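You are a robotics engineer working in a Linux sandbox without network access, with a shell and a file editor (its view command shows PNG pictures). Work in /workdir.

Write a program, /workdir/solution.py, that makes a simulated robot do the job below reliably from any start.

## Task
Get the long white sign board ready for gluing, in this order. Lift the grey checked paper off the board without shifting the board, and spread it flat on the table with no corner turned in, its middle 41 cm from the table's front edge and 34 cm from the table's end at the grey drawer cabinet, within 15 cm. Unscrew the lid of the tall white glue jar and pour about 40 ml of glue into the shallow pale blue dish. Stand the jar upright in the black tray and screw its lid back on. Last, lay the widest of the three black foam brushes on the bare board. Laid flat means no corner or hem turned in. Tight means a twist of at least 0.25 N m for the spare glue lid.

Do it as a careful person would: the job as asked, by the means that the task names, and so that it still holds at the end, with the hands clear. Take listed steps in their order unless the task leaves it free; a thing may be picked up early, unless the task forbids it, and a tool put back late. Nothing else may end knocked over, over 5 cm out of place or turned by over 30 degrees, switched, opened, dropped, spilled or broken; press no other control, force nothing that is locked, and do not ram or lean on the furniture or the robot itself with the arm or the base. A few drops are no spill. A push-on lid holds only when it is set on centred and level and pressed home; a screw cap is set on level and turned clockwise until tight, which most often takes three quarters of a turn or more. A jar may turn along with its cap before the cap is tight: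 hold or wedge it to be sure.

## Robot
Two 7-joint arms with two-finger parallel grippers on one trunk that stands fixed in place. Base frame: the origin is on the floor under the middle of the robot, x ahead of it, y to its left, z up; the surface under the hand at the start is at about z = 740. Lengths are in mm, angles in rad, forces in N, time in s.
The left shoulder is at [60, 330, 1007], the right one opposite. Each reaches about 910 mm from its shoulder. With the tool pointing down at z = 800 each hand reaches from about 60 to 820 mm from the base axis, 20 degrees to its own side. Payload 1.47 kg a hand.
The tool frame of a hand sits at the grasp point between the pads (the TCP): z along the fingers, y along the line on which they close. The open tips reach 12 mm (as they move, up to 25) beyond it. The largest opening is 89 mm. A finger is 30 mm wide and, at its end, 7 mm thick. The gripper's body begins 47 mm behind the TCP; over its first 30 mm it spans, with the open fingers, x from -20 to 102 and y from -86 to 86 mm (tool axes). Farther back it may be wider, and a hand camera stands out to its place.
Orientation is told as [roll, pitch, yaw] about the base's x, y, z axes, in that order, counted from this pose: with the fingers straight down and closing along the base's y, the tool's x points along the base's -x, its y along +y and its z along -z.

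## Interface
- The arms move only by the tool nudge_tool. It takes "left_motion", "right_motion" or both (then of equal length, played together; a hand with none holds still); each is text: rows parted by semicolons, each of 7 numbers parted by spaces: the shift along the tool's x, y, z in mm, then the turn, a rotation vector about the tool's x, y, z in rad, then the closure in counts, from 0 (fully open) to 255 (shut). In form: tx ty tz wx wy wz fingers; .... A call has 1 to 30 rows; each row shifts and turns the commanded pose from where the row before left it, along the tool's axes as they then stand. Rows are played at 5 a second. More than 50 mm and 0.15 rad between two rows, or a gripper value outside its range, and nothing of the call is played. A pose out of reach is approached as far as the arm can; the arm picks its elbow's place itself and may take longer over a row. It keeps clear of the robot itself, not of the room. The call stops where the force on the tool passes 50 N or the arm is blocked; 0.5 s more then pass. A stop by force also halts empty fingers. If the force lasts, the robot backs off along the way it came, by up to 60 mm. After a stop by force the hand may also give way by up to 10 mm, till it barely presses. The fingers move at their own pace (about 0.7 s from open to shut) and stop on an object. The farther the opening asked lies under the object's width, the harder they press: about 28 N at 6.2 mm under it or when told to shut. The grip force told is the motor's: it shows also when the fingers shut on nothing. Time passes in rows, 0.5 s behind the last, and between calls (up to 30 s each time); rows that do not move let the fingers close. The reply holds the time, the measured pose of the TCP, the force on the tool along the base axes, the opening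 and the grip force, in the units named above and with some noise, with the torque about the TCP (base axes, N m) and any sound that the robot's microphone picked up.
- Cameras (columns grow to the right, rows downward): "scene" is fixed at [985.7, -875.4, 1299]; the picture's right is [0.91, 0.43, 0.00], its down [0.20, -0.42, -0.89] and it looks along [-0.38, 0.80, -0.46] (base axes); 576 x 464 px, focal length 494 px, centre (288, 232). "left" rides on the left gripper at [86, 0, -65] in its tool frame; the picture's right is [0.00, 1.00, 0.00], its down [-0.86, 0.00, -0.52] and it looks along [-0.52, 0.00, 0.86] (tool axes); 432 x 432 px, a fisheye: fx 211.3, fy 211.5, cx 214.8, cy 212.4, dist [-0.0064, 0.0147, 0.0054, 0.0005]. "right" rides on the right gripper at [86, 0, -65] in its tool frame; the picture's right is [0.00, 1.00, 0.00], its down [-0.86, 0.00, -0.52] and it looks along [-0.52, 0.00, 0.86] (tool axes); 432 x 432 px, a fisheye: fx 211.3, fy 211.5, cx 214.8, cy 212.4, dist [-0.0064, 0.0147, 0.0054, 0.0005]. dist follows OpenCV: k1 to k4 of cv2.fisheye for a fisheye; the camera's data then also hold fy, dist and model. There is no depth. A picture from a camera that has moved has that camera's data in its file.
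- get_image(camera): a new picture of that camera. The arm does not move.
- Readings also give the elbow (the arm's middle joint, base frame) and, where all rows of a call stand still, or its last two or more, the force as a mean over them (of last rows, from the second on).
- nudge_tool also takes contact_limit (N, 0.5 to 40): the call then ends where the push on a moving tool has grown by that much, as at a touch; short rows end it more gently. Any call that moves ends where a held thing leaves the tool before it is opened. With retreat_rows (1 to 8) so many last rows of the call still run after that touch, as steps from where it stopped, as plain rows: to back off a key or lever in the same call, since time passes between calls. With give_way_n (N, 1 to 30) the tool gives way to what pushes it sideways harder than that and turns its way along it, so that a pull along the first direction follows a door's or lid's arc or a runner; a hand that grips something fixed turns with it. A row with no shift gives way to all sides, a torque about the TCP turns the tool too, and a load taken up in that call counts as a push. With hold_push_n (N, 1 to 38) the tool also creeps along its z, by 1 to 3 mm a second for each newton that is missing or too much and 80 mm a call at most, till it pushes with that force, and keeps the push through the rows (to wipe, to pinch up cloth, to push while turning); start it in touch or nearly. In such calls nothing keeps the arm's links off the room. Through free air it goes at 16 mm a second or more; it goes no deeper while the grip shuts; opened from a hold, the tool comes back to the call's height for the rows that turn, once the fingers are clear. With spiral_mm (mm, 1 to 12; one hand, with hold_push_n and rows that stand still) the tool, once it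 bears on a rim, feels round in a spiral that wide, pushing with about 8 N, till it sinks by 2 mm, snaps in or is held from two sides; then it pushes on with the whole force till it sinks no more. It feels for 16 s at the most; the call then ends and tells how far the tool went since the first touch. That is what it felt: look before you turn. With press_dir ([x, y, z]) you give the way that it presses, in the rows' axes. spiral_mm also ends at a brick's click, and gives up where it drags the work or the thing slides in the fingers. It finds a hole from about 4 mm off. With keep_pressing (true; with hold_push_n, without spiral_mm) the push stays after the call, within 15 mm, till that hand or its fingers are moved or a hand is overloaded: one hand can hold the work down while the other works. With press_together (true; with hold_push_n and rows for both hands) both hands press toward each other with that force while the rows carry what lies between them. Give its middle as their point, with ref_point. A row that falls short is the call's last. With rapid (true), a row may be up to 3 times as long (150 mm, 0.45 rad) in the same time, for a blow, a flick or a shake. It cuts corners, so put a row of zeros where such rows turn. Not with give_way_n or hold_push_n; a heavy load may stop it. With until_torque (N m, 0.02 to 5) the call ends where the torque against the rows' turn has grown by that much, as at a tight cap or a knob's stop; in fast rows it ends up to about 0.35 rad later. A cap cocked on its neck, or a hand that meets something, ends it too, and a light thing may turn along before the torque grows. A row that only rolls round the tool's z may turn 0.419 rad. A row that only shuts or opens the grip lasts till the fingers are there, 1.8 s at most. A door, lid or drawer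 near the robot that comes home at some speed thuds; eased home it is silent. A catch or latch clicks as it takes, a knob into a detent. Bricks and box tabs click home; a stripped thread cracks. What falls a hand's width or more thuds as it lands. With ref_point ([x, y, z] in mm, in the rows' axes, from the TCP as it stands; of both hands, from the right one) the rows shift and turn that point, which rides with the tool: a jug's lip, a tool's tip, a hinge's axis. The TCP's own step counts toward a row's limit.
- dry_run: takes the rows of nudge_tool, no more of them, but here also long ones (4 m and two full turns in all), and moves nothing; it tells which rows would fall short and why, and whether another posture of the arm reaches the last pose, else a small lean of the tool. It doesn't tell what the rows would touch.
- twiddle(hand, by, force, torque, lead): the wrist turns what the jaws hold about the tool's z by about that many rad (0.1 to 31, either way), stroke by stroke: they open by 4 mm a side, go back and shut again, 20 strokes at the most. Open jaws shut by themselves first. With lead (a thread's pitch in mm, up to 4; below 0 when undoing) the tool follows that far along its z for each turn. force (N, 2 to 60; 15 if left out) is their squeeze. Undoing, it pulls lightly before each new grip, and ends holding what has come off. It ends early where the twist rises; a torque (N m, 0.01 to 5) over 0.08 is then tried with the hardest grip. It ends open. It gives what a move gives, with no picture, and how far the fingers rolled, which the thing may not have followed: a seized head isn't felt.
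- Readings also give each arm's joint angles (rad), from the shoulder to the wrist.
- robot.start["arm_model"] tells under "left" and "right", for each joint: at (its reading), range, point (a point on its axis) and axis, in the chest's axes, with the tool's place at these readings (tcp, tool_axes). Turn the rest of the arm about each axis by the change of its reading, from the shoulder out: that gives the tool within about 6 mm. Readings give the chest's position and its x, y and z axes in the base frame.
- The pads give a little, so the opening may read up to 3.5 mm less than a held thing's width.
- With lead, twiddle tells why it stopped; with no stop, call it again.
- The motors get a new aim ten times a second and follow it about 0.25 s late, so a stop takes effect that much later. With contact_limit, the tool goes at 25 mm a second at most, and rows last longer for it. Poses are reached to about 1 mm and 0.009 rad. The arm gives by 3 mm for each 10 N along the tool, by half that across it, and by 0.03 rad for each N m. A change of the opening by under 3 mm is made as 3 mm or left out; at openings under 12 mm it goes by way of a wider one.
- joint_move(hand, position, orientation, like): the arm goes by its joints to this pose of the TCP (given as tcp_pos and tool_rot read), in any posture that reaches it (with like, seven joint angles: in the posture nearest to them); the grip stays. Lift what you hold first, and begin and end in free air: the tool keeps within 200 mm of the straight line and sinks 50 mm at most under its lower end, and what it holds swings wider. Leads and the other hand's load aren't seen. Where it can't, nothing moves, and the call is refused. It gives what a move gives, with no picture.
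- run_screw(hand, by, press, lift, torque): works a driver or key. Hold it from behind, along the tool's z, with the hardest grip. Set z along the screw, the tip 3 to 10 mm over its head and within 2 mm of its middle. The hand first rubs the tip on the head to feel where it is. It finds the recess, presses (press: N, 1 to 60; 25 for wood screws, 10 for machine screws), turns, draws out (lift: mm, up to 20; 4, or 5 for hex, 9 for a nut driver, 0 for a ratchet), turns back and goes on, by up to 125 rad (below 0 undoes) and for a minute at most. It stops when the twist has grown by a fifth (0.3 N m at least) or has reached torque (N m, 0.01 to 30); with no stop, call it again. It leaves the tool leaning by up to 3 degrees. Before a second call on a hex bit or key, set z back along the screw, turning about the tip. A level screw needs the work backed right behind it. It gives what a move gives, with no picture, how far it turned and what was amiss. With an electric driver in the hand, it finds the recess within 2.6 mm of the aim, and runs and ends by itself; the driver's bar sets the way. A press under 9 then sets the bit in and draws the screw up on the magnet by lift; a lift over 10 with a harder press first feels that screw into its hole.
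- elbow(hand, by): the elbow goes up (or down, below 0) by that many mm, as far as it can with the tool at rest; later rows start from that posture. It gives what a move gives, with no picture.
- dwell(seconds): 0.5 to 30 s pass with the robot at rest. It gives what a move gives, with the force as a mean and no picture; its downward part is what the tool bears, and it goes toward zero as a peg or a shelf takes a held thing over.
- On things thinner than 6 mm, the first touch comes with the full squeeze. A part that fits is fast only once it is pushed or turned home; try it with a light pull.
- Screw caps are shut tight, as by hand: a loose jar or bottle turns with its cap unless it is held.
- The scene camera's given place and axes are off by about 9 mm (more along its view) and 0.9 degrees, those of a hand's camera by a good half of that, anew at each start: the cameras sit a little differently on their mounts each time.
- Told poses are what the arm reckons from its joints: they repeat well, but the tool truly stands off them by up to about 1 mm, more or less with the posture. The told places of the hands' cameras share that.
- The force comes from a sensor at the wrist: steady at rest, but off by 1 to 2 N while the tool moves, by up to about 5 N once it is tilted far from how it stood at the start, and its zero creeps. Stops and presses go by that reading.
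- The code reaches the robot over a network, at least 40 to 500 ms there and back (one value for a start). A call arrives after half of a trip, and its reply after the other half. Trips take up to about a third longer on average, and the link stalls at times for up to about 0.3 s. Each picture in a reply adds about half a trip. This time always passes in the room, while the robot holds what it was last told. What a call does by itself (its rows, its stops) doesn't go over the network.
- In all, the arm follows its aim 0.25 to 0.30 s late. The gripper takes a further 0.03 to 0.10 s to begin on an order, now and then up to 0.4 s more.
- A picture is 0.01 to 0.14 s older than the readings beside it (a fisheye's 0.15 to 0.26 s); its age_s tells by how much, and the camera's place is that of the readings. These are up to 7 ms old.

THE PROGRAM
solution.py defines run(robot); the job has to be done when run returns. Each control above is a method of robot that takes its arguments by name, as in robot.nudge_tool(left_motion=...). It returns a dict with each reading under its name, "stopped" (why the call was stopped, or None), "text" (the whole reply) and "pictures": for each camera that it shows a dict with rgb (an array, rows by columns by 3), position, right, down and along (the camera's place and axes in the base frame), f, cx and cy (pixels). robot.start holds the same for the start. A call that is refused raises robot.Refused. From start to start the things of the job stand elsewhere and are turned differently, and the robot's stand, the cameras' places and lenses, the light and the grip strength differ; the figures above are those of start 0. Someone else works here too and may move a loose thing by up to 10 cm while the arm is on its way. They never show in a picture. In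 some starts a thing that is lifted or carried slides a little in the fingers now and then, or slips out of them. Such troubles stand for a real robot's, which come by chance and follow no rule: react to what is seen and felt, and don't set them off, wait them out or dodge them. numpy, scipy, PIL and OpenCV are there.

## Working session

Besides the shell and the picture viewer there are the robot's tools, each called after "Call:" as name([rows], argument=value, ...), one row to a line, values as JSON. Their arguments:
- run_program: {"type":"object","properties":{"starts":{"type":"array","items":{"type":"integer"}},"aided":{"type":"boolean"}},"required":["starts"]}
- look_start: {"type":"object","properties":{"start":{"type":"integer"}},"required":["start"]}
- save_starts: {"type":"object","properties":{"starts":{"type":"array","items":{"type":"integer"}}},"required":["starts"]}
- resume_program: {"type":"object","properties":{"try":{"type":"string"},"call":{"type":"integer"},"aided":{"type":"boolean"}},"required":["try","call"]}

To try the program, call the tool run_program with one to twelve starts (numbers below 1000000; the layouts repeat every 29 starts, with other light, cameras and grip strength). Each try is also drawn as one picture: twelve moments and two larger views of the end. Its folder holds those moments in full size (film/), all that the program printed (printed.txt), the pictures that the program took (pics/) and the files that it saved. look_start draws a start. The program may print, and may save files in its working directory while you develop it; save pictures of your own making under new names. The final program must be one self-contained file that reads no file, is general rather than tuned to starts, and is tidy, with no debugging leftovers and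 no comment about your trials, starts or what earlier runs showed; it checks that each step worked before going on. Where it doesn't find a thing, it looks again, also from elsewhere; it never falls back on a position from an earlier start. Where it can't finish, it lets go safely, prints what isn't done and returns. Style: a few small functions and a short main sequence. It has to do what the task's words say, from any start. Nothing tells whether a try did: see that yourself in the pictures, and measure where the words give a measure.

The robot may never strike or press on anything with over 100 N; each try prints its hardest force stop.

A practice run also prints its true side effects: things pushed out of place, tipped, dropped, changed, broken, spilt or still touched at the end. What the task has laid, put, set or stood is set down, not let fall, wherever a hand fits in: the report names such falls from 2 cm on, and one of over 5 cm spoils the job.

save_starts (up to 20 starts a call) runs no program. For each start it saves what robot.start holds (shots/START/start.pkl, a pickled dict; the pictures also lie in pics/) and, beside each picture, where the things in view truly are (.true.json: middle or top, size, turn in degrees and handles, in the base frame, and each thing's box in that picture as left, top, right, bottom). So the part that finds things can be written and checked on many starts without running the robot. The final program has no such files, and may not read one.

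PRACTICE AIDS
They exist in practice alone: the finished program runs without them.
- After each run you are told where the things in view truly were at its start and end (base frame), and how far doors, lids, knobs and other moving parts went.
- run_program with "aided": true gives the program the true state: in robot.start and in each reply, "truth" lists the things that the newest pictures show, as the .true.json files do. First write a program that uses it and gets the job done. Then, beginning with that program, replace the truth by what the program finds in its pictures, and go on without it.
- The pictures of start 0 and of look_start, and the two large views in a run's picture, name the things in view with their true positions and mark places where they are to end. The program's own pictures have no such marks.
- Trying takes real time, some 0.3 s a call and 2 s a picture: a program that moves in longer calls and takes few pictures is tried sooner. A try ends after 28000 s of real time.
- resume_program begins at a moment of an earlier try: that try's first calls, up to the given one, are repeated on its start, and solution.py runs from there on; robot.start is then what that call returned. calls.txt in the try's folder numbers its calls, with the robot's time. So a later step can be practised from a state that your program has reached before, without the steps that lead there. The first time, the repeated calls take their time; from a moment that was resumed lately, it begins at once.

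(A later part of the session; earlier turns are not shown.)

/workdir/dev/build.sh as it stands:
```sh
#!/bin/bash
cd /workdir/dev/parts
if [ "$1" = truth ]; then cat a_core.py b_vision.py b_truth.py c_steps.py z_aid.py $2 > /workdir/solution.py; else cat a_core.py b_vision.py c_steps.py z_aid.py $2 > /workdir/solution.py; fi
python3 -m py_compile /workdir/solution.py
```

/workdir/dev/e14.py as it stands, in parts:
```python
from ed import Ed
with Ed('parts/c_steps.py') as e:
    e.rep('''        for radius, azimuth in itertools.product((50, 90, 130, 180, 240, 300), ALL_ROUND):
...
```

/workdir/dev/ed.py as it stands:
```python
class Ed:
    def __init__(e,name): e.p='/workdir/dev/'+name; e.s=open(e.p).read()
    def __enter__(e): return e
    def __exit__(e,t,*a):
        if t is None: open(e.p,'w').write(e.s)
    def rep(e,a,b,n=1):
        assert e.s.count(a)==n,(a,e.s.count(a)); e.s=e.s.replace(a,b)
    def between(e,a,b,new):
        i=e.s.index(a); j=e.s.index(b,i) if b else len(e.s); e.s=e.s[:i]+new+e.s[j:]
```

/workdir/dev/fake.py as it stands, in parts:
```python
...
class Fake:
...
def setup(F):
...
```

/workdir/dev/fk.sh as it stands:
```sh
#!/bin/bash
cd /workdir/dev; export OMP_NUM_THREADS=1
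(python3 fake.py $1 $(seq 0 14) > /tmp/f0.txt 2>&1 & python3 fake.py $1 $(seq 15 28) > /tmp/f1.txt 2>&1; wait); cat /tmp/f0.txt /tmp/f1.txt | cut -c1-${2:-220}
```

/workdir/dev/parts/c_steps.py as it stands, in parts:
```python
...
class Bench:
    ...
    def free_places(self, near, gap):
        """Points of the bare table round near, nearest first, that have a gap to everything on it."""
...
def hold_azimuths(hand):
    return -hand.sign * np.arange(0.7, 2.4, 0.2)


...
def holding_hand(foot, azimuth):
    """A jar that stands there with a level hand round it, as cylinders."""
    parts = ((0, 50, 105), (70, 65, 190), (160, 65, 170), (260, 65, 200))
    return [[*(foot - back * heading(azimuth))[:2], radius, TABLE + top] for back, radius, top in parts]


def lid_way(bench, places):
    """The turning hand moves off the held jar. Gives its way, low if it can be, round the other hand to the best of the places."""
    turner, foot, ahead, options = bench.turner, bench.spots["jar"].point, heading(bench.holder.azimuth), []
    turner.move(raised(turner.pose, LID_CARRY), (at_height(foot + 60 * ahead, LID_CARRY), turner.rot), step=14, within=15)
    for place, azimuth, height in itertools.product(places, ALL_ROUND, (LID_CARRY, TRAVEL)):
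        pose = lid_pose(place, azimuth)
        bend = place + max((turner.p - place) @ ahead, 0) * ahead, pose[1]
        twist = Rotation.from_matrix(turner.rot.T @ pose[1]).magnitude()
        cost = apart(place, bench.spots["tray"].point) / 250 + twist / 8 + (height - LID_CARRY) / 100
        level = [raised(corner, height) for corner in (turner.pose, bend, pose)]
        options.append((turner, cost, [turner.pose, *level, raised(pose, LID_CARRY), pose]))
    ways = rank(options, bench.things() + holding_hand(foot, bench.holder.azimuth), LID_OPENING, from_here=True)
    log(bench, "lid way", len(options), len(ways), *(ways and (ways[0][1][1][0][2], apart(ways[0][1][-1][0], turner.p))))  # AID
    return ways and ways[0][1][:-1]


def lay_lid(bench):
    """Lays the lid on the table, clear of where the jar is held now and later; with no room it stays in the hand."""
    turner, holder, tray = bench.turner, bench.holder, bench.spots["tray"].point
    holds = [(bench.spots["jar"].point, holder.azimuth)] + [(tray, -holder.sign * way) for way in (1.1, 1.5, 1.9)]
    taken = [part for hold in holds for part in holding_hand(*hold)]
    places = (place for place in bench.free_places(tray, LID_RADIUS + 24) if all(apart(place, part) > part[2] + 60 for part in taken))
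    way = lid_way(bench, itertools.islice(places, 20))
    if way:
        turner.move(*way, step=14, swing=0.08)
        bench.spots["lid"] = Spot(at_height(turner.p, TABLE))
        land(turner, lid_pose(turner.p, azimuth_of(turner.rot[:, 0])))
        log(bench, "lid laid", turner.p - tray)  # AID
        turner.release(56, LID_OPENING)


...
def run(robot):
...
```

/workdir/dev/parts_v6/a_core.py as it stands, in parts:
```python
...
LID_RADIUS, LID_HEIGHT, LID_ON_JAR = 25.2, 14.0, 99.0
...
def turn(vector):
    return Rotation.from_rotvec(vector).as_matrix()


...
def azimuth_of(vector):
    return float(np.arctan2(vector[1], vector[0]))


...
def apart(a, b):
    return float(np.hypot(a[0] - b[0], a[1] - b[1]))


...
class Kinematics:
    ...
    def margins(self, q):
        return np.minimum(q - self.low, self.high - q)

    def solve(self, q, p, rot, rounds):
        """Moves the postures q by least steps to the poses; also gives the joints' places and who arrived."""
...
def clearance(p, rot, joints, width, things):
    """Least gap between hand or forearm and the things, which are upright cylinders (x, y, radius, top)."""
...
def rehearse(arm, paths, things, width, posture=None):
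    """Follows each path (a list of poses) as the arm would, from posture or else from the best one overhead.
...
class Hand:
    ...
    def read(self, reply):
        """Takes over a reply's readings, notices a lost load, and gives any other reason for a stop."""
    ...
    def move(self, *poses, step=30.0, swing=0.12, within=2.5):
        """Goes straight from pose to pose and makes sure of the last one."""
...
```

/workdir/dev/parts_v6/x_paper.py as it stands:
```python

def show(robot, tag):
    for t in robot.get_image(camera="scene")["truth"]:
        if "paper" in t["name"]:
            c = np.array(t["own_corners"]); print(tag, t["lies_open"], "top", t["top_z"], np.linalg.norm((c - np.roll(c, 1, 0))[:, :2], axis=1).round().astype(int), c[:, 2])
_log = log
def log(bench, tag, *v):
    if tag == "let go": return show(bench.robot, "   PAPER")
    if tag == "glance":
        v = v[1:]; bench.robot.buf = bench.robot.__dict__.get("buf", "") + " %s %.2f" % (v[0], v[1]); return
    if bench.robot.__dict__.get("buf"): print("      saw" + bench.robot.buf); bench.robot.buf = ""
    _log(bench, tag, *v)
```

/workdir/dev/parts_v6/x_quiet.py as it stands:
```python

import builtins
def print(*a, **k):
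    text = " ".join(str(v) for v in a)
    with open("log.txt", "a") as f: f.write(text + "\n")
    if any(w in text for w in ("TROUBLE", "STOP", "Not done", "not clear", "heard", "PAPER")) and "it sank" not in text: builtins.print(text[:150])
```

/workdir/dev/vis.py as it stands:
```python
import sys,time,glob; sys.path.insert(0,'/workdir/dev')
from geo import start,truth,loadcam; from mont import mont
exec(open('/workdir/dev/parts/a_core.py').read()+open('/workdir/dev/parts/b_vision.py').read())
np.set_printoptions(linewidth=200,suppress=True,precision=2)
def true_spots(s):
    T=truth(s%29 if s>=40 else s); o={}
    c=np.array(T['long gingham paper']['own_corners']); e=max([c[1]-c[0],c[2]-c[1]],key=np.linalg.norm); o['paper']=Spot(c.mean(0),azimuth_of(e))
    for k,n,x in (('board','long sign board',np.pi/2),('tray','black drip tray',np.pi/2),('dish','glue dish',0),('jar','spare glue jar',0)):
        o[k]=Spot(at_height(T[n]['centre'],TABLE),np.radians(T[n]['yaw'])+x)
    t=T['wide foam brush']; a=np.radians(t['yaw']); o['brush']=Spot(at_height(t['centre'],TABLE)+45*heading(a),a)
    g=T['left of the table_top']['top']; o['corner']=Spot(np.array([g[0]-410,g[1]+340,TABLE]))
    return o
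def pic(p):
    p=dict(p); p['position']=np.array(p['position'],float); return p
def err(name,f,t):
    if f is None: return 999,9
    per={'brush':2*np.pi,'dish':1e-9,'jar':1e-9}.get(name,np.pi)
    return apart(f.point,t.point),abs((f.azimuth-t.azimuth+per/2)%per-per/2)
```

```bash
cd /workdir/dev; cat > t24.py <<'EOF'
import sys; sys.argv=['x']
exec(open('fake.py').read().split("if __name__")[0])
import traceback
_rank=rank
def rank(options,things,width,from_here=False):
    r=_rank(options,things,width,from_here)
    if not r and options and from_here:
        hand=options[0][0]; arm=hand.arm
        cols=[[arm.shoulder[0], side * arm.shoulder[1], 65, arm.shoulder[2] + 40] for side in (1, -1)]
        rooms,_=rehearse(arm,[o[2] for o in options],things,width,hand.joints)
        print('@',np.sort(rooms)[::-1][:8], np.unique([o[2][-1][0].round() for o in options],axis=0).tolist())
        path=options[rooms.argmax()][2]; q=hand.joints[None]
        for a,b in zip(path,path[1:]):
            sw=Rotation.from_matrix(b[1]@a[1].T).as_rotvec(); n=int(max(np.abs(b[0]-a[0]).max()/60,np.abs(sw).max()/.3))+1
            for part in np.arange(1,n+1)/n:
                p=(a[0]+(b[0]-a[0])*part)[None]; rot=(turn(sw*part)@a[1])[None]
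                q,j,ok=arm.solve(q,p,rot,4)
                print('@',p.round(),round(azimuth_of(rot[0,:,0]),2),ok,arm.margins(q).min().round(2),arm.margins(q).argmin(),j[0,3].round(),np.array([clearance(p,rot,j,width,np.array([t]))[0].round() for t in cols+list(things)]))
    return r
for n in (14,25):
    F=Fake(n); setup(F); buf=io.StringIO()
    with contextlib.redirect_stdout(buf): run(F)
    L=buf.getvalue().splitlines(); print(n,*[l for l in L if '@ ' in l][:24],sep='\n')
EOF
python3 t24.py
```

```text
14
@ [-0.2  -0.2  -0.23 -0.23 -0.43 -0.43 -0.69 -0.69] [[405.0, -203.0, 763.0]]
@ [[ 240. -255.  885.]] -1.95 [ True] 0.13 3 [-141. -432. 1201.] [ 44. 322. 281.  35.  19.  29. 117. 202.]
@ [[ 254. -263.  885.]] -1.67 [ True] 0.16 3 [-125. -437. 1214.] [ 46. 322. 270.  36.  20.  30. 118. 203.]
@ [[ 268. -272.  885.]] -1.39 [ True] 0.19 3 [-109. -443. 1224.] [ 49. 322. 261.  39.  22.  33. 115. 207.]
@ [[ 283. -280.  885.]] -1.11 [ True] 0.22 3 [ -93. -449. 1233.] [ 54. 322. 254.  43.  25.  30. 109. 200.]
@ [[ 297. -288.  885.]] -0.84 [ True] 0.26 3 [ -77. -456. 1239.] [ 61. 322. 250.  47.  29.  28. 105. 195.]
@ [[ 312. -297.  885.]] -0.56 [ True] 0.3 3 [ -62. -463. 1244.] [ 69. 322. 248.  52.  33.  28. 104. 194.]
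@ [[ 326. -305.  885.]] -0.28 [ True] 0.34 3 [ -47. -470. 1247.] [ 78. 322. 249.  58.  38.  31. 106. 196.]
@ [[ 340. -314.  885.]] 0.0 [ True] 0.39 3 [ -32. -477. 1249.] [ 86. 322. 253.  65.  45.  37. 112. 202.]
@ [[ 373. -258.  885.]] -0.0 [ True] 0.5 3 [  26. -448. 1278.] [107. 322. 195.  68.  47.   6.  60. 142.]
@ [[ 405. -203.  885.]] -0.0 [ True] 0.64 3 [  72. -398. 1296.] [132. 322. 143. 102.  80.  14.  23.  85.]
@ [[ 405. -203.  885.]] -0.0 [ True] 0.64 3 [  72. -398. 1296.] [132. 322. 143. 102.  80.  14.  23.  85.]
@ [[ 405. -203.  844.]] -0.0 [ True] 0.58 3 [  88. -369. 1301.] [119. 281. 120.  89.  71.  -0.  14.  85.]
@ [[ 405. -203.  804.]] -0.0 [ True] 0.55 3 [ 106. -324. 1301.] [110. 241. 107.  68.  48.  -3.  14.  85.]
@ [[ 405. -203.  763.]] -0.0 [ True] 0.55 3 [ 122. -260. 1289.] [109. 200.  93.  51.  29.  -3.  14.  85.]
25
@ [-9. -9. -9. -9. -9. -9. -9. -9.] [[497.0, -445.0, 763.0], [497.0, -400.0, 763.0], [497.0, -265.0, 763.0], [542.0, -400.0, 763.0], [542.0, -355.0, 763.0], [542.0, -310.0, 763.0], [542.0, -265.0, 763.0], [542.0, -220.0, 763.0], [587.0, -265.0, 763.0]]
@ [[347. -11. 885.]] 1.95 [ True] 0.24 6 [  97.  282. 1298.] [182. 296. 125.  32.  17.  29. 117. 202.]
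@ [[364.  -9. 885.]] 1.67 [ True] 0.56 6 [ 102.  275. 1296.] [188. 316. 114.  34.  18.  30. 117. 202.]
@ [[380.  -7. 885.]] 1.39 [ True] 0.88 6 [ 108.  268. 1294.] [195. 322. 105.  39.  22.  32. 119. 203.]
@ [[396.  -5. 885.]] 1.11 [ True] 1.01 3 [ 114.  261. 1292.] [202. 322.  98.  48.  29.  37. 123. 207.]
@ [[413.  -3. 885.]] 0.84 [ True] 1.05 3 [ 120.  255. 1289.] [209. 322.  94.  60.  40.  43. 122. 210.]
@ [[429.  -1. 885.]] 0.56 [ True] 1.09 3 [ 128.  249. 1285.] [217. 322.  92.  65.  45.  46. 117. 205.]
@ [[446.   1. 885.]] 0.28 [ True] 1.14 3 [ 136.  244. 1282.] [225. 322.  90.  71.  50.  46. 115. 202.]
@ [[462.   3. 885.]] 0.0 [ True] 1.19 3 [ 145.  239. 1277.] [233. 322.  90.  76.  55.  47. 116. 202.]
@ [[469. -50. 885.]] -0.0 [ True] 1.37 3 [ 160.  209. 1260.] [263. 322.  87.  78.  57.  25.  74. 153.]
@ [[ 476. -104.  885.]] -0.0 [ True] 1.23 3 [ 176.  178. 1235.] [295. 322.  87.  84.  62.  18.  43. 106.]
@ [[ 483. -158.  885.]] -0.0 [ True] 0.96 3 [ 193.  147. 1200.] [322. 318.  87.  99.  77.  20.  30.  65.]
@ [[ 490. -211.  885.]] -0.0 [ True] 0.56 3 [ 214.  115. 1143.] [322. 296.  88. 130. 108.  41.  30.  34.]
@ [[ 497. -265.  885.]] -0.0 [False] 0.0 3 [ 230.   95. 1072.] [316. 275. 107. 171. 149.  65.  37.  21.]
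@ [[ 497. -265.  885.]] -0.0 [False] 0.03 3 [239.  93. 993.] [183. 183. 107.  95.  93.   8.  31.  21.]
@ [[ 497. -265.  844.]] -0.0 [False] 0.04 3 [ 234.   92. 1048.] [285. 273.  75. 159. 137.  64.  17.   6.]
@ [[ 497. -265.  804.]] -0.0 [False] 0.0 3 [ 236.   91. 1029.] [238. 238.  54. 143. 129.  56.   4.   6.]
@ [[ 497. -265.  763.]] -0.0 [False] 0.0 3 [ 236.   90. 1010.] [198. 198.  44. 111. 109.  23.   4.   6.]
```

```bash
cd /workdir/dev; cat > /tmp/p2.py <<'EOF'
from ed import Ed
with Ed('parts/c_steps.py') as e:
    e.rep('''        cost = apart(place, bench.spots["tray"].point) / 250 + twist / 8''','''        cost = (apart(place, foot) + apart(place, bench.spots["tray"].point)) / 400 + twist / 8''')
    e.between('''    turner, holder, tray = bench.turner, bench.holder, bench.spots["tray"].point
    holds =''','''    if way:
        turner.move(*way, step=14, swing=0.08)
        bench.spots''','''    turner, holder, foot, tray = bench.turner, bench.holder, bench.spots["jar"].point, bench.spots["tray"].point
    holds = [(foot, holder.azimuth)] + [(tray, azimuth) for azimuth in hold_azimuths(holder)[1:-1]]
    taken = [part for hold in holds for part in holding_hand(*hold)]
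    places = bench.free_places((foot + tray) / 2, LID_RADIUS + 24)
    way = lid_way(bench, itertools.islice((p for p in places if all(apart(p, part) > part[2] + 55 for part in taken)), 24))
''')
EOF
PYTHONPATH=. python3 /tmp/p2.py && bash build.sh dev && time KEYS="TROUBLE,lid way,steady" bash fk.sh 0 260
```

```text
0 | t358 calls 165 cpu6 gap39 | ('right', None, array([ 570., -264.,  763.])) | lid way 360 206 885.0 148.44 | lid way 24 18 885.0 283.09
1 | t359 calls 167 cpu9 gap89 |  | lid way 576 99 885.0 108.37 | lid way 24 14 885.0 140.71
2 | t384 calls 178 cpu15 gap90 |  | lid way 384 194 885.0 64.37 | lid way 24 16 885.0 274.19
3 | t356 calls 165 cpu6 gap92 |  | lid way 432 330 885.0 172.15 | lid way 24 18 885.0 146.36
4 | t354 calls 166 cpu6 gap87 |  | lid way 528 166 885.0 139.14 | lid way 24 14 885.0 90.76
5 | t352 calls 165 cpu9 gap99 |  | lid way 384 293 885.0 85.63 | lid way 24 18 885.0 112.37
6 | t360 calls 164 cpu6 gap56 |  | lid way 336 207 885.0 208.12 | lid way 24 12 885.0 307.57
7 | t351 calls 163 cpu6 gap82 |  | lid way 576 365 885.0 71.92 | lid way 24 8 885.0 125.14
8 | t356 calls 163 cpu6 gap72 |  | lid way 576 462 885.0 225.07 | lid way 24 14 885.0 102.32
9 | t368 calls 174 cpu6 gap26 | ('right', None, array([ 507., -189.,  799.])) | lid way 432 187 885.0 192.35 | lid way 24 16 885.0 107.96 | steady 26 [ 0.  0. -1.]
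10 | t355 calls 163 cpu6 gap99 |  | lid way 504 313 885.0 192.32 | lid way 24 10 885.0 250.82
11 | t361 calls 164 cpu6 gap68 |  | lid way 264 176 885.0 262.96 | lid way 24 18 885.0 283.41
12 | t372 calls 172 cpu5 gap99 |  | lid way 576 439 885.0 196.79 | lid way 24 18 885.0 204.16 | steady 22 [ 0.  0. -1.]
13 | t358 calls 165 cpu8 gap9 | ('right', None, array([ 507., -406.,  763.])) | lid way 168 145 885.0 356.34 | lid way 24 16 885.0 119.36
14 | t357 calls 164 cpu6 gap99 |  | lid way 576 417 885.0 135.77 | lid way 24 6 885.0 249.34
15 | t356 calls 163 cpu7 gap99 |  | lid way 216 182 885.0 230.69 | lid way 24 16 885.0 181.92
16 | t357 calls 164 cpu5 gap97 |  | lid way 528 419 885.0 267.11 | lid way 24 16 885.0 200.97
17 | t357 calls 164 cpu8 gap86 |  | lid way 576 382 885.0 60.37 | lid way 24 18 885.0 313.0
18 | t361 calls 165 cpu6 gap27 | ('right', 'lid', array([ 531., -370.,  763.])) | lid way 576 433 885.0 204.1 | lid way 24 18 885.0 274.52
19 | t359 calls 165 cpu6 gap98 |  | lid way 312 249 885.0 202.68 | lid way 24 18 885.0 197.16
20 | t356 calls 164 cpu6 gap81 |  | lid way 168 127 885.0 381.64 | lid way 24 16 885.0 71.47
21 | t383 calls 178 cpu7 gap27 | ('right', None, array([ 515., -359.,  763.])) | lid way 432 328 885.0 96.61 | lid way 24 19 885.0 299.52
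22 | t355 calls 162 cpu5 gap42 |  | lid way 432 395 885.0 163.97 | lid way 24 18 885.0 183.67
23 | t355 calls 167 cpu6 gap37 | ('right', None, array([ 704., -281.,  764.])) | lid way 504 268 885.0 152.26 | lid way 24 14 885.0 118.84
24 | t361 calls 166 cpu6 gap95 |  | lid way 576 396 885.0 204.48 | lid way 24 18 885.0 266.13
25 | t357 calls 166 cpu7 gap82 |  | lid way 480 145 885.0 103.92 | lid way 24 16 885.0 271.64
26 | t355 calls 164 cpu6 gap99 |  | lid way 336 252 885.0 185.46 | lid way 24 16 885.0 113.24
27 | t358 calls 164 cpu5 gap21 | ('right', None, array([ 618., -251.,  785.])) | lid way 24 20 885.0 355.61 | lid way 24 18 885.0 182.32
28 | t355 calls 163 cpu6 gap85 |  | lid way 576 361 885.0 219.26 | lid way 24 18 885.0 247.41
real	1m47.044s
user	3m13.120s
sys	0m0.489s
```

```bash
cd /workdir/dev; cat > /tmp/p2.py <<'EOF'
from ed import Ed
with Ed('parts/c_steps.py') as e:
    e.rep('''[(tray, azimuth) for azimuth in hold_azimuths(holder)[1:-1]]''','''[(tray, -holder.sign * way) for way in (1.2, 1.6, 2.0)]''')
EOF
PYTHONPATH=. python3 /tmp/p2.py && bash build.sh dev && time KEYS="TROUBLE,lid way,steady" bash fk.sh 0 260
```

```text
0 | t358 calls 165 cpu8 gap39 | ('right', None, array([ 570., -264.,  763.])) | lid way 360 206 885.0 148.44 | lid way 24 18 885.0 283.09
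1 | t359 calls 167 cpu7 gap89 |  | lid way 576 99 885.0 108.37 | lid way 24 14 885.0 140.71
2 | t384 calls 178 cpu17 gap90 |  | lid way 384 194 885.0 64.37 | lid way 24 16 885.0 274.19
3 | t356 calls 165 cpu6 gap92 |  | lid way 456 344 885.0 172.15 | lid way 24 18 885.0 146.36
4 | t354 calls 166 cpu6 gap87 |  | lid way 528 166 885.0 139.14 | lid way 24 14 885.0 90.76
5 | t352 calls 165 cpu6 gap99 |  | lid way 408 311 885.0 85.63 | lid way 24 18 885.0 112.37
6 | t390 calls 180 cpu6 gap56 |  | lid way 360 223 885.0 178.19 | lid way 24 0
7 | t351 calls 163 cpu6 gap82 |  | lid way 576 365 885.0 71.92 | lid way 24 8 885.0 125.14
8 | t356 calls 163 cpu6 gap72 |  | lid way 576 462 885.0 225.07 | lid way 24 14 885.0 102.32
9 | t368 calls 174 cpu8 gap26 | ('right', None, array([ 507., -189.,  799.])) | lid way 432 187 885.0 192.35 | lid way 24 16 885.0 107.96 | steady 26 [ 0.  0. -1.]
10 | t355 calls 163 cpu7 gap99 |  | lid way 504 313 885.0 192.32 | lid way 24 10 885.0 250.82
11 | t361 calls 164 cpu7 gap68 |  | lid way 264 176 885.0 262.96 | lid way 24 18 885.0 283.41
12 | t372 calls 172 cpu6 gap99 |  | lid way 576 439 885.0 196.79 | lid way 24 18 885.0 204.16 | steady 22 [ 0.  0. -1.]
13 | t361 calls 165 cpu6 gap27 | ('right', 'lid', array([ 552., -316.,  763.])) | lid way 336 268 885.0 309.06 | lid way 24 8 885.0 177.79
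14 | t357 calls 164 cpu5 gap99 |  | lid way 576 417 885.0 135.77 | lid way 24 6 885.0 249.34
15 | t356 calls 163 cpu10 gap99 |  | lid way 216 182 885.0 230.69 | lid way 24 16 885.0 181.92
16 | t357 calls 164 cpu6 gap97 |  | lid way 528 419 885.0 267.11 | lid way 24 16 885.0 200.97
17 | t357 calls 164 cpu10 gap86 |  | lid way 576 382 885.0 60.37 | lid way 24 18 885.0 313.0
18 | t361 calls 165 cpu7 gap27 | ('right', 'lid', array([ 531., -370.,  763.])) | lid way 576 433 885.0 204.1 | lid way 24 18 885.0 274.52
19 | t359 calls 165 cpu9 gap98 |  | lid way 312 249 885.0 202.68 | lid way 24 18 885.0 197.16
20 | t358 calls 164 cpu7 gap27 | ('right', 'lid', array([ 584., -368.,  763.])) | lid way 216 165 885.0 386.09 | lid way 24 16 885.0 165.04
21 | t383 calls 178 cpu9 gap27 | ('right', None, array([ 515., -359.,  763.])) | lid way 432 328 885.0 96.61 | lid way 24 19 885.0 299.52
22 | t355 calls 162 cpu7 gap42 |  | lid way 432 395 885.0 163.97 | lid way 24 18 885.0 183.67
23 | t355 calls 167 cpu7 gap37 | ('right', None, array([ 704., -281.,  764.])) | lid way 504 268 885.0 152.26 | lid way 24 14 885.0 118.84
24 | t361 calls 166 cpu6 gap95 |  | lid way 576 396 885.0 204.48 | lid way 24 18 885.0 266.13
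25 | t357 calls 166 cpu6 gap82 |  | lid way 480 145 885.0 103.92 | lid way 24 16 885.0 271.64
26 | t355 calls 164 cpu6 gap99 |  | lid way 336 252 885.0 185.46 | lid way 24 16 885.0 113.24
27 | t358 calls 164 cpu6 gap21 | ('right', None, array([ 618., -251.,  785.])) | lid way 24 20 885.0 355.61 | lid way 24 18 885.0 182.32
28 | t355 calls 163 cpu6 gap85 |  | lid way 576 361 885.0 219.26 | lid way 24 18 885.0 247.41
real	1m47.964s
user	3m26.952s
sys	0m0.542s
```

```bash
cd /workdir/dev; cat > /tmp/p2.py <<'EOF'
from ed import Ed
with Ed('parts/c_steps.py') as e:
    e.rep('''[(tray, -holder.sign * way) for way in (1.2, 1.6, 2.0)]''','''[(tray, azimuth) for azimuth in hold_azimuths(holder)[1:-1]]''')
EOF
PYTHONPATH=. python3 /tmp/p2.py && bash build.sh dev && KEYS="TROUBLE,moved,dropped" bash fk.sh 3 330; bash build.sh dev "x_paper.py x_quiet.py"
```

```text
0 | t578 calls 254 cpu11 gap12 | ('right', None, array([ 591., -336.,  763.])) | dropped [ 591.21 -336.14  740.  ] | TROUBLE open_jar the lid slipped out of the fingers | TROUBLE screw_on the lid is not where it was | brush [ 464.8  -467.09  740.  ] [ 433.01 -404.97  740.  ] | dropped [ 505.9  -261.92  740.  ] | TROUBLE screw_on
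1 | t386 calls 178 cpu9 gap89 |  | jar [ 379. -195.  740.] [ 348.81 -152.64  740.  ] | TROUBLE open_jar the jar is not where it was | dish [ 480. -110.  740.] [ 433.62 -121.48  740.  ] | TROUBLE pour the dish has been moved | brush [ 275.98 -532.36  740.  ] [ 305.96 -564.09  740.  ]
2 | t483 calls 220 cpu19 gap90 |  | dish [480.  40. 740.] [425.65  97.36 740.  ] | TROUBLE pour the dish has been moved | tray [286.  18. 740.] [354.21 -44.41 740.  ] | TROUBLE stand_jar the tray has been moved | dropped [ 533.22 -114.37  740.  ] | TROUBLE screw_on the lid slipped out of the fingers
3 | t511 calls 230 cpu10 gap92 |  | jar [ 309. -142.  740.] [ 266.07 -124.24  740.  ] | TROUBLE open_jar the jar is not where it was | dropped [ 318.92 -199.45  740.  ] | TROUBLE open_jar the lid slipped out of the fingers | dish [ 480. -160.  740.] [ 432.21 -156.64  740.  ] | TROUBLE pour the dish has been moved | tray [ 310. -
4 | t469 calls 215 cpu9 gap52 |  | dropped [ 481.47 -158.04  740.  ] | TROUBLE open_jar the lid slipped out of the fingers | dish [480. -60. 740.] [457.36 -26.55 740.  ] | TROUBLE pour the dish has been moved | tray [ 314. -246.  740.] [ 290.14 -294.01  740.  ] | TROUBLE stand_jar the tray has been moved | brush [ 420.84 -412.97
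5 | t377 calls 177 cpu6 gap99 |  | dish [ 530. -110.  740.] [484.43 -43.01 740.  ] | TROUBLE pour the dish has been moved | tray [ 357. -175.  740.] [ 351.93 -218.6   740.  ] | TROUBLE stand_jar the tray has been moved
6 | t383 calls 174 cpu7 gap39 | ('right', None, array([459., -57., 799.])) | jar [425. -94. 740.] [459.35 -47.2  740.  ] | TROUBLE open_jar the jar is not where it was | dish [480. 240. 740.] [539.2  227.21 740.  ] | TROUBLE pour the dish has been moved | brush [319.64 -20.82 740.  ] [347.4   61.14 740.  ]
7 | t351 calls 163 cpu6 gap82 | 
8 | t592 calls 253 cpu13 gap72 |  | tray [ 368. -260.  740.] [ 293.72 -299.2   740.  ] | TROUBLE stand_jar the tray has been moved | brush [ 359.6  -468.26  740.  ] [ 386.05 -432.28  740.  ] | dropped [ 399.75 -399.19  740.  ] | TROUBLE screw_on the lid slipped out of the fingers | dropped [ 314.4  -352.58  740.  ] | TROUBLE scr
9 | t417 calls 194 cpu10 gap26 | ('right', None, array([ 506., -193.,  799.])) | jar [ 504. -180.  740.] [ 547.55 -183.62  740.  ] | TROUBLE open_jar the jar is not where it was | dish [530. -60. 740.] [542.4  -15.83 740.  ] | TROUBLE pour the dish has been moved | tray [342. -62. 740.] [376.51 -40.43 740.  ] | TROUBLE stand_jar
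10 | t369 calls 169 cpu8 gap99 |  | dish [480. -60. 740.] [480.75  10.52 740.  ] | TROUBLE pour the dish has been moved
11 | t398 calls 180 cpu6 gap23 | ('right', None, array([ 521., -359.,  763.])) | jar [ 440. -385.  740.] [ 394.14 -442.83  740.  ] | TROUBLE open_jar the jar is not where it was | dish [480. -60. 740.] [560.79 -94.71 740.  ] | TROUBLE pour the dish has been moved | tray [288.  -5. 740.] [347.14 -59.18 740.  ] | TROUBLE stand_jar
12 | t429 calls 193 cpu6 gap99 |  | dish [ 480. -160.  740.] [ 526.06 -100.04  740.  ] | TROUBLE pour the dish has been moved | brush [ 307.11 -288.86  740.  ] [ 299.92 -370.28  740.  ] | TROUBLE move_brush no arm has a clear way there | Not done (no arm has a clear way there): lay the brush on the board.
13 | t375 calls 172 cpu4 gap10 | ('right', None, array([ 507., -406.,  763.])) | tray [ 409. -330.  740.] [ 326.33 -281.79  740.  ] | TROUBLE stand_jar the tray has been moved | brush [ 341.02 -515.36  740.  ] [ 366.21 -566.61  740.  ]
14 | t371 calls 170 cpu5 gap99 |  | dish [480. -10. 740.] [543.2   28.62 740.  ] | TROUBLE pour the dish has been moved
15 | t356 calls 163 cpu9 gap99 | 
16 | t357 calls 164 cpu6 gap97 | 
17 | t371 calls 170 cpu6 gap86 |  | tray [ 289. -150.  740.] [330.43 -80.44 740.  ] | TROUBLE stand_jar the tray has been moved | brush [ 443.5  -217.97  740.  ] [ 363.58 -260.2   740.  ]
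18 | t374 calls 171 cpu6 gap27 | ('right', 'lid', array([ 531., -370.,  763.])) | tray [ 317. -193.  740.] [ 326.91 -123.41  740.  ] | TROUBLE stand_jar the tray has been moved
19 | t367 calls 170 cpu8 gap99 |  | jar [ 357. -319.  740.] [ 333.42 -230.25  740.  ] | TROUBLE open_jar the jar is not where it was | brush [ 430.7  -407.11  740.  ] [ 466.61 -368.94  740.  ]
20 | t485 calls 218 cpu8 gap81 |  | dropped [ 343.2  -349.62  740.  ] | TROUBLE open_jar the lid slipped out of the fingers | tray [ 443. -379.  740.] [ 399.56 -438.89  740.  ] | TROUBLE stand_jar the tray has been moved | TROUBLE screw_on no arm has a clear way there
21 | t505 calls 230 cpu9 gap27 | ('right', None, array([ 515., -359.,  763.])) | tray [ 286. -116.  740.] [297.84 -56.77 740.  ] | TROUBLE stand_jar the tray has been moved | dropped [ 320.99 -134.6   740.  ] | TROUBLE screw_on the lid slipped out of the fingers | brush [ 360.99 -308.87  740.  ] [ 399.28 -325.79  740.  ]
22 | t446 calls 199 cpu9 gap13 | ('right', None, array([ 548., -349.,  763.])) | jar [ 471. -339.  740.] [ 459.7  -271.37  740.  ] | TROUBLE open_jar the jar is not where it was | tray [ 277. -247.  740.] [ 346.3  -188.33  740.  ] | TROUBLE stand_jar the tray has been moved | dropped [ 548.44 -349.22  740.  ] | TROUBLE screw_on 
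23 | t451 calls 204 cpu8 gap37 | ('right', None, array([ 704., -281.,  764.])) | jar [ 456. -172.  740.] [ 391.75 -223.79  740.  ] | TROUBLE open_jar the jar is not where it was | dish [480. -60. 740.] [518.94 -32.94 740.  ] | TROUBLE pour the dish has been moved | dropped [ 435.8  -232.85  740.  ] | TROUBLE screw_on the lid sli
24 | t393 calls 180 cpu8 gap96 |  | jar [ 459. -258.  740.] [ 388.32 -286.39  740.  ] | TROUBLE open_jar the jar is not where it was | dish [480. -60. 740.] [ 436.23 -123.3   740.  ] | TROUBLE pour the dish has been moved | tray [304. -93. 740.] [311.13 -35.79 740.  ] | TROUBLE stand_jar the tray has been moved | brush [ 422.43 
25 | t366 calls 169 cpu6 gap82 |  | jar [355. -71. 740.] [ 318.89 -122.37  740.  ] | TROUBLE open_jar the jar is not where it was
26 | t598 calls 267 cpu12 gap99 |  | jar [ 255. -200.  740.] [ 304.86 -251.46  740.  ] | TROUBLE open_jar the jar is not where it was | dropped [ 324.65 -137.53  740.  ] | TROUBLE open_jar the lid slipped out of the fingers | TROUBLE screw_on the lid is not where it was | dropped [366.62 -56.59 740.  ] | TROUBLE screw_on the lid
27 | t441 calls 198 cpu7 gap21 | ('right', 'lid', array([ 653., -256.,  777.])) | dish [480. -10. 740.] [575.52 -10.4  740.  ] | TROUBLE pour the dish has been moved | brush [ 342.11 -390.34  740.  ] [ 320.1  -485.14  740.  ] | dropped [ 653.14 -256.14  740.  ] | TROUBLE screw_on the lid slipped out of the fingers
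28 | t369 calls 169 cpu8 gap85 |  | dish [480. -10. 740.] [464.48 -91.59 740.  ] | TROUBLE pour the dish has been moved | brush [ 248.74 -449.63  740.  ] [ 342.92 -441.37  740.  ]
```

```bash
cd /workdir/dev; grep -h "Not done\|not clear" /tmp/f0.txt /tmp/f1.txt | sed 's/|.*Not done/ Not done/' | cut -c1-200; cp ../solution.py /tmp/keep.py; bash build.sh dev; python3 fake.py 3 12 | grep -v glance | cut -c1-160 | tail -14;  cp /tmp/keep.py ../solution.py
```

```text
8  Not done (no arm has a clear way there): screw the lid on, lay the brush on the board.
12  Not done (no arm has a clear way there): lay the brush on the board.
 240.1 #106 lid way 24 18 885.0 204.16
 263.7 #117 lid set 9.0 [-0. -0.  0.]
   call 136 nudge_tool STOP torque
 305.1 #137 screw 6.25 852.08 50 [0.  0.  0.5]
      true spare glue lid None None None None
 327.9 #148 TROUBLE move_brush no arm has a clear way there
 341.1 #154 TROUBLE move_brush no arm has a clear way there
 357.3 #161 TROUBLE move_brush no arm has a clear way there
 373.5 #168 TROUBLE move_brush no arm has a clear way there
 390.7 #176 TROUBLE move_brush no arm has a clear way there
 406.9 #183 TROUBLE move_brush no arm has a clear way there
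 423.1 #190 TROUBLE move_brush no arm has a clear way there
Not done (no arm has a clear way there): lay the brush on the board.
12 | t429 calls 193 cpu8 gap99 |  | hold plan left 0.45 -1.7 [0. 0. 0.] | TROUBLE pour the dish has been moved | TROUBLE move_brush no arm has a clear way there
```

Call:
run_program(starts=[59,67,38,70,55,56,57], aided=true)

```text
start 59: the program ran to its end; ended at 583 s after 235 calls; force stops 0; side effects: board was pushed out of place; picture: runs/062_start59/film.png
truly, at the start (base frame, mm): long gingham paper middle [1006.0, -165.0, 745.0], its own corners [[1144.0, -244.0, 745.0], [1148.0, -94.0, 745.0], [868.0, -86.0, 745.0], [864.0, -236.0, 745.0]], 100% lying open; left of the table top [635.0, 120.0, 740.0], turned -90.0 degrees; spare glue jar middle [379.0, -195.0, 788.0], turned 172.0 degrees; glue dish middle [480.0, -110.0, 757.0], turned -90.0 degrees; black drip tray top [262.0, -320.0, 743.0], turned -2.0 degrees; wide foam brush middle [320.0, -523.0, 746.0], turned -168.0 degrees; long sign board middle [919.0, -167.0, 742.0], turned 92.0 degrees; spare glue lid middle [379.0, -195.0, 832.0], turned 172.0 degrees; black drip tray middle [262.0, -321.0, 748.0], turned -2.0 degrees; house-shaped wooden box middle [643.0, -489.0, 758.0], turned -130.0 degrees; red house plaque middle [639.0, -493.0, 749.0], turned -130.0 degrees; wide foam brush head middle [243.0, -540.0, 747.0]; black candle holder middle [737.0, -480.0, 799.0], turned -90.0 degrees; blue rag middle [589.0, 366.0, 743.0], its own corners [[507.0, 436.0, 743.0], [519.0, 289.0, 743.0], [665.0, 297.0, 746.0], [654.0, 444.0, 743.0]], 100% lying open
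truly, at the end (base frame, mm): long gingham paper middle [631.0, 153.0, 744.0], its own corners [[777.0, 92.0, 740.0], [762.0, 241.0, 740.0], [486.0, 209.0, 755.0], [510.0, 83.0, 793.0]], 98% lying open; left of the table top [635.0, 120.0, 740.0], turned -90.0 degrees; spare glue jar middle [264.0, -320.0, 792.0], turned 157.0 degrees; glue dish middle [480.0, -110.0, 757.0], turned -90.0 degrees; black drip tray top [262.0, -320.0, 743.0], turned -2.0 degrees; wide foam brush middle [609.0, 201.0, 776.0], turned -38.0 degrees; long sign board middle [725.0, 89.0, 745.0], turned 45.0 degrees; spare glue lid middle [264.0, -320.0, 836.0], turned -165.0 degrees; black drip tray middle [262.0, -321.0, 748.0], turned -2.0 degrees
   PAPER 0.99 top 763.0 [279 150 276 131] [740. 740. 760. 744.]
   call 206 heard thud

start 67: the program ran to its end; ended at 446 s after 221 calls; force stops 0; side effects: board was pushed out of place; picture: runs/062_start67/film.png
truly, at the start (base frame, mm): long gingham paper middle [943.0, -105.0, 745.0], its own corners [[1086.0, -175.0, 745.0], [1080.0, -25.0, 745.0], [800.0, -36.0, 745.0], [806.0, -186.0, 745.0]], 100% lying open; left of the table top [685.0, 170.0, 740.0], turned -90.0 degrees; spare glue jar middle [504.0, -180.0, 788.0], turned 81.0 degrees; glue dish middle [530.0, -60.0, 757.0], turned -90.0 degrees; black drip tray top [341.0, -62.0, 743.0], turned 81.0 degrees; wide foam brush middle [416.0, -233.0, 746.0], turned 112.0 degrees; long sign board middle [856.0, -113.0, 742.0], turned 96.0 degrees; spare glue lid middle [504.0, -180.0, 832.0], turned 81.0 degrees; wide foam brush head middle [386.0, -160.0, 747.0]; black drip tray middle [342.0, -62.0, 748.0], turned 81.0 degrees
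truly, at the end (base frame, mm): long gingham paper middle [686.0, 189.0, 744.0], its own corners [[826.0, 114.0, 740.0], [826.0, 264.0, 740.0], [546.0, 260.0, 745.0], [546.0, 120.0, 741.0]], 99% lying open; left of the table top [685.0, 170.0, 740.0], turned -90.0 degrees; spare glue jar middle [348.0, -67.0, 792.0], turned 70.0 degrees; glue dish middle [530.0, -60.0, 757.0], turned -90.0 degrees; black drip tray top [342.0, -64.0, 743.0], turned 80.0 degrees; wide foam brush middle [693.0, -102.0, 800.0], turned -11.0 degrees; long sign board middle [863.0, -91.0, 758.0], turned 109.0 degrees
   PAPER 0.99 top 757.0 [280 150 280 140] [740. 740. 745. 741.]

start 38: the program ran to its end; ended at 479 s after 236 calls; force stops 0; side effects: board was pushed out of place; foam brush wide does not stay where it was left; picture: runs/062_start38/film.png
truly, at the start (base frame, mm): long gingham paper middle [943.0, -105.0, 745.0], its own corners [[1086.0, -175.0, 745.0], [1080.0, -25.0, 745.0], [800.0, -36.0, 745.0], [806.0, -186.0, 745.0]], 100% lying open; left of the table top [685.0, 170.0, 740.0], turned -90.0 degrees; spare glue jar middle [504.0, -180.0, 788.0], turned 81.0 degrees; glue dish middle [530.0, -60.0, 757.0], turned -90.0 degrees; black drip tray top [341.0, -62.0, 743.0], turned 81.0 degrees; wide foam brush middle [416.0, -233.0, 746.0], turned 112.0 degrees; long sign board middle [856.0, -113.0, 742.0], turned 96.0 degrees; spare glue lid middle [504.0, -180.0, 832.0], turned 81.0 degrees; wide foam brush head middle [386.0, -160.0, 747.0]; black drip tray middle [342.0, -62.0, 748.0], turned 81.0 degrees; blue rag middle [639.0, 416.0, 743.0], its own corners [[557.0, 486.0, 743.0], [569.0, 339.0, 743.0], [715.0, 347.0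, 746.0], [704.0, 494.0, 743.0]], 100% lying open
truly, at the end (base frame, mm): long gingham paper middle [679.0, 193.0, 748.0], its own corners [[828.0, 141.0, 740.0], [804.0, 290.0, 740.0], [530.0, 233.0, 746.0], [550.0, 109.0, 740.0]], 98% lying open; left of the table top [685.0, 170.0, 740.0], turned -90.0 degrees; spare glue jar middle [346.0, -64.0, 792.0], turned 70.0 degrees; glue dish middle [530.0, -60.0, 757.0], turned -90.0 degrees; black drip tray top [339.0, -65.0, 743.0], turned 78.0 degrees; wide foam brush middle [747.0, -117.0, 812.0], turned 0.0 degrees; long sign board middle [867.0, -114.0, 758.0], turned 98.0 degrees
  55.7 #24 TROUBLE move_paper the paper did not come along
   PAPER 0.98 top 769.0 [280 151 280 126] [740. 740. 746. 740.]

start 70: the program ran to its end; ended at 576 s after 258 calls; force stops 0; side effects: none; picture: runs/062_start70/film.png
truly, at the start (base frame, mm): long gingham paper middle [816.0, -235.0, 745.0], its own corners [[679.0, -154.0, 745.0], [673.0, -304.0, 745.0], [952.0, -316.0, 745.0], [959.0, -166.0, 745.0]], 100% lying open; left of the table top [635.0, 70.0, 740.0], turned -90.0 degrees; spare glue jar middle [248.0, -442.0, 788.0], turned -40.0 degrees; glue dish middle [480.0, -160.0, 757.0], turned -90.0 degrees; black drip tray top [306.0, -186.0, 743.0], turned -71.0 degrees; wide foam brush middle [352.0, -292.0, 746.0], turned 176.0 degrees; long sign board middle [903.0, -234.0, 742.0], turned -89.0 degrees; spare glue lid middle [248.0, -442.0, 832.0], turned -40.0 degrees; wide foam brush head middle [273.0, -286.0, 747.0]; black drip tray middle [305.0, -186.0, 748.0], turned -71.0 degrees; house-shaped wooden box middle [643.0, -539.0, 758.0], turned -130.0 degrees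; red house plaque middle [639.0, -543.0, 749.0], turned -130.0 degrees
truly, at the end (base frame, mm): long gingham paper middle [630.0, 88.0, 746.0], its own corners [[487.0, 149.0, 742.0], [493.0, 15.0, 741.0], [773.0, 20.0, 740.0], [766.0, 169.0, 740.0]], 99% lying open; left of the table top [635.0, 70.0, 740.0], turned -90.0 degrees; spare glue jar middle [306.0, -184.0, 792.0], turned -52.0 degrees; glue dish middle [480.0, -160.0, 757.0], turned -90.0 degrees; black drip tray top [306.0, -186.0, 743.0], turned -71.0 degrees; wide foam brush middle [349.0, -384.0, 746.0], turned 176.0 degrees; long sign board middle [903.0, -234.0, 742.0], turned -89.0 degrees; wide foam brush head middle [271.0, -378.0, 747.0]; house-shaped wooden box middle [643.0, -539.0, 758.0], turned -130.0 degrees; red house plaque middle [639.0, -543.0, 749.0], turned -130.0 degrees
   PAPER 0.99 top 763.0 [280 134 280 149] [742. 741. 740. 740.]
 431.6 #197 TROUBLE move_brush the left hand fell short
 462.5 #210 TROUBLE move_brush no arm has a clear way there
 483.9 #218 TROUBLE move_brush no arm has a clear way there
 507.6 #227 TROUBLE move_brush no arm has a clear way there
 527.6 #235 TROUBLE move_brush no arm has a clear way there
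 547.7 #243 TROUBLE move_brush no arm has a clear way there
 568.1 #252 TROUBLE move_brush no arm has a clear way there
Not done (no arm has a clear way there): lay the brush on the board.

start 55: the program ran to its end; ended at 495 s after 212 calls; force stops 0; side effects: none; picture: runs/062_start55/film.png
truly, at the start (base frame, mm): long gingham paper middle [968.0, -78.0, 745.0], its own corners [[1105.0, -159.0, 745.0], [1111.0, -9.0, 745.0], [831.0, 2.0, 745.0], [825.0, -147.0, 745.0]], 100% lying open; left of the table top [635.0, 170.0, 740.0], turned -90.0 degrees; spare glue jar middle [255.0, -200.0, 788.0], turned 61.0 degrees; glue dish middle [480.0, -60.0, 757.0], turned -90.0 degrees; black drip tray top [336.0, 41.0, 743.0], turned 176.0 degrees; wide foam brush middle [408.0, -384.0, 746.0], turned 89.0 degrees; long sign board middle [881.0, -79.0, 742.0], turned 91.0 degrees; spare glue lid middle [255.0, -200.0, 832.0], turned 61.0 degrees; wide foam brush head middle [409.0, -306.0, 747.0]; black drip tray middle [336.0, 42.0, 748.0], turned 176.0 degrees; house-shaped wooden box middle [643.0, -439.0, 758.0], turned -130.0 degrees; red house plaque middle [639.0, -443.0, 749.0], turned -130.0 degrees
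truly, at the end (base frame, mm): long gingham paper middle [617.0, 232.0, 745.0], its own corners [[772.0, 202.0, 740.0], [727.0, 345.0, 740.0], [464.0, 252.0, 740.0], [502.0, 130.0, 741.0]], 99% lying open; left of the table top [635.0, 170.0, 740.0], turned -90.0 degrees; spare glue jar middle [335.0, 48.0, 792.0], turned 72.0 degrees; glue dish middle [480.0, -60.0, 757.0], turned -90.0 degrees; black drip tray top [336.0, 41.0, 743.0], turned 176.0 degrees; wide foam brush middle [710.0, -80.0, 751.0], turned -2.0 degrees; long sign board middle [882.0, -79.0, 742.0], turned 91.0 degrees
   PAPER 0.99 top 763.0 [279 150 279 128] [740. 740. 740. 741.]

start 56: the program ran to its end; ended at 423 s after 215 calls; force stops 0; side effects: none; picture: runs/062_start56/film.png
truly, at the start (base frame, mm): long gingham paper middle [801.0, -137.0, 745.0], its own corners [[672.0, -44.0, 745.0], [652.0, -192.0, 745.0], [930.0, -230.0, 745.0], [950.0, -81.0, 745.0]], 100% lying open; left of the table top [635.0, 220.0, 740.0], turned -90.0 degrees; spare glue jar middle [339.0, 34.0, 788.0], turned -177.0 degrees; glue dish middle [480.0, -10.0, 757.0], turned -90.0 degrees; black drip tray top [448.0, -267.0, 743.0], turned 163.0 degrees; wide foam brush middle [353.0, -434.0, 746.0], turned 104.0 degrees; long sign board middle [888.0, -144.0, 742.0], turned -94.0 degrees; spare glue lid middle [339.0, 34.0, 832.0], turned -177.0 degrees; black drip tray middle [448.0, -266.0, 748.0], turned 163.0 degrees; wide foam brush head middle [334.0, -358.0, 747.0]
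truly, at the end (base frame, mm): long gingham paper middle [625.0, 224.0, 745.0], its own corners [[483.0, 290.0, 741.0], [486.0, 152.0, 743.0], [765.0, 152.0, 740.0], [762.0, 302.0, 740.0]], 100% lying open; left of the table top [635.0, 220.0, 740.0], turned -90.0 degrees; spare glue jar middle [448.0, -264.0, 792.0], turned -178.0 degrees; glue dish middle [480.0, -10.0, 757.0], turned -90.0 degrees; black drip tray top [448.0, -267.0, 743.0], turned 163.0 degrees; wide foam brush middle [721.0, -131.0, 751.0], turned -5.0 degrees; long sign board middle [889.0, -144.0, 742.0], turned -94.0 degrees; spare glue lid middle [448.0, -264.0, 836.0], turned -140.0 degrees; blue rag middle [589.0, 466.0, 743.0], its own corners [[507.0, 536.0, 743.0], [519.0, 389.0, 743.0], [665.0, 397.0, 746.0], [654.0, 544.0, 743.0]], 100% lying open
   PAPER 1.0 top 760.0 [279 138 279 150] [741. 743. 740. 740.]

start 57: the program ran to its end; ended at 444 s after 209 calls; force stops 0; side effects: none; picture: runs/062_start57/film.png
truly, at the start (base frame, mm): long gingham paper middle [794.0, -31.0, 745.0], its own corners [[654.0, 44.0, 745.0], [654.0, -106.0, 745.0], [934.0, -106.0, 745.0], [934.0, 44.0, 745.0]], 100% lying open; left of the table top [635.0, 220.0, 740.0], turned -90.0 degrees; spare glue jar middle [455.0, -228.0, 788.0], turned 164.0 degrees; glue dish middle [480.0, -10.0, 757.0], turned -90.0 degrees; black drip tray top [311.0, -36.0, 743.0], turned 96.0 degrees; wide foam brush middle [280.0, -482.0, 746.0], turned 134.0 degrees; long sign board middle [881.0, -26.0, 742.0], turned -86.0 degrees; spare glue lid middle [455.0, -228.0, 832.0], turned 164.0 degrees; house-shaped wooden box middle [643.0, -389.0, 758.0], turned -130.0 degrees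; red house plaque middle [639.0, -393.0, 749.0], turned -130.0 degrees; wide foam brush head middle [226.0, -425.0, 747.0]; black drip tray middle [312.0, -36.0, 748.0], turned 96.0 degrees; black candle holder middle [737.0, -380.0, 799.0], turned -90.0 degrees; masking tape roll middle [818.0, -362.0, 849.0], turned -55.0 degrees; round foam dauber head middle [802.0, -372.0, 804.0]
truly, at the end (base frame, mm): long gingham paper middle [627.0, 240.0, 747.0], its own corners [[489.0, 308.0, 746.0], [484.0, 182.0, 747.0], [763.0, 160.0, 740.0], [768.0, 310.0, 740.0]], 97% lying open; left of the table top [635.0, 220.0, 740.0], turned -90.0 degrees; spare glue jar middle [311.0, -38.0, 792.0], turned 151.0 degrees; glue dish middle [480.0, -10.0, 757.0], turned -90.0 degrees; black drip tray top [311.0, -36.0, 743.0], turned 96.0 degrees; wide foam brush middle [723.0, -56.0, 751.0], turned 25.0 degrees; long sign board middle [882.0, -26.0, 742.0], turned -86.0 degrees; blue rag middle [589.0, 466.0, 743.0], its own corners [[507.0, 536.0, 743.0], [519.0, 389.0, 743.0], [665.0, 397.0, 746.0], [655.0, 544.0, 743.0]], 100% lying open
   PAPER 0.97 top 767.0 [279 126 280 150] [746. 747. 740. 740.]
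```

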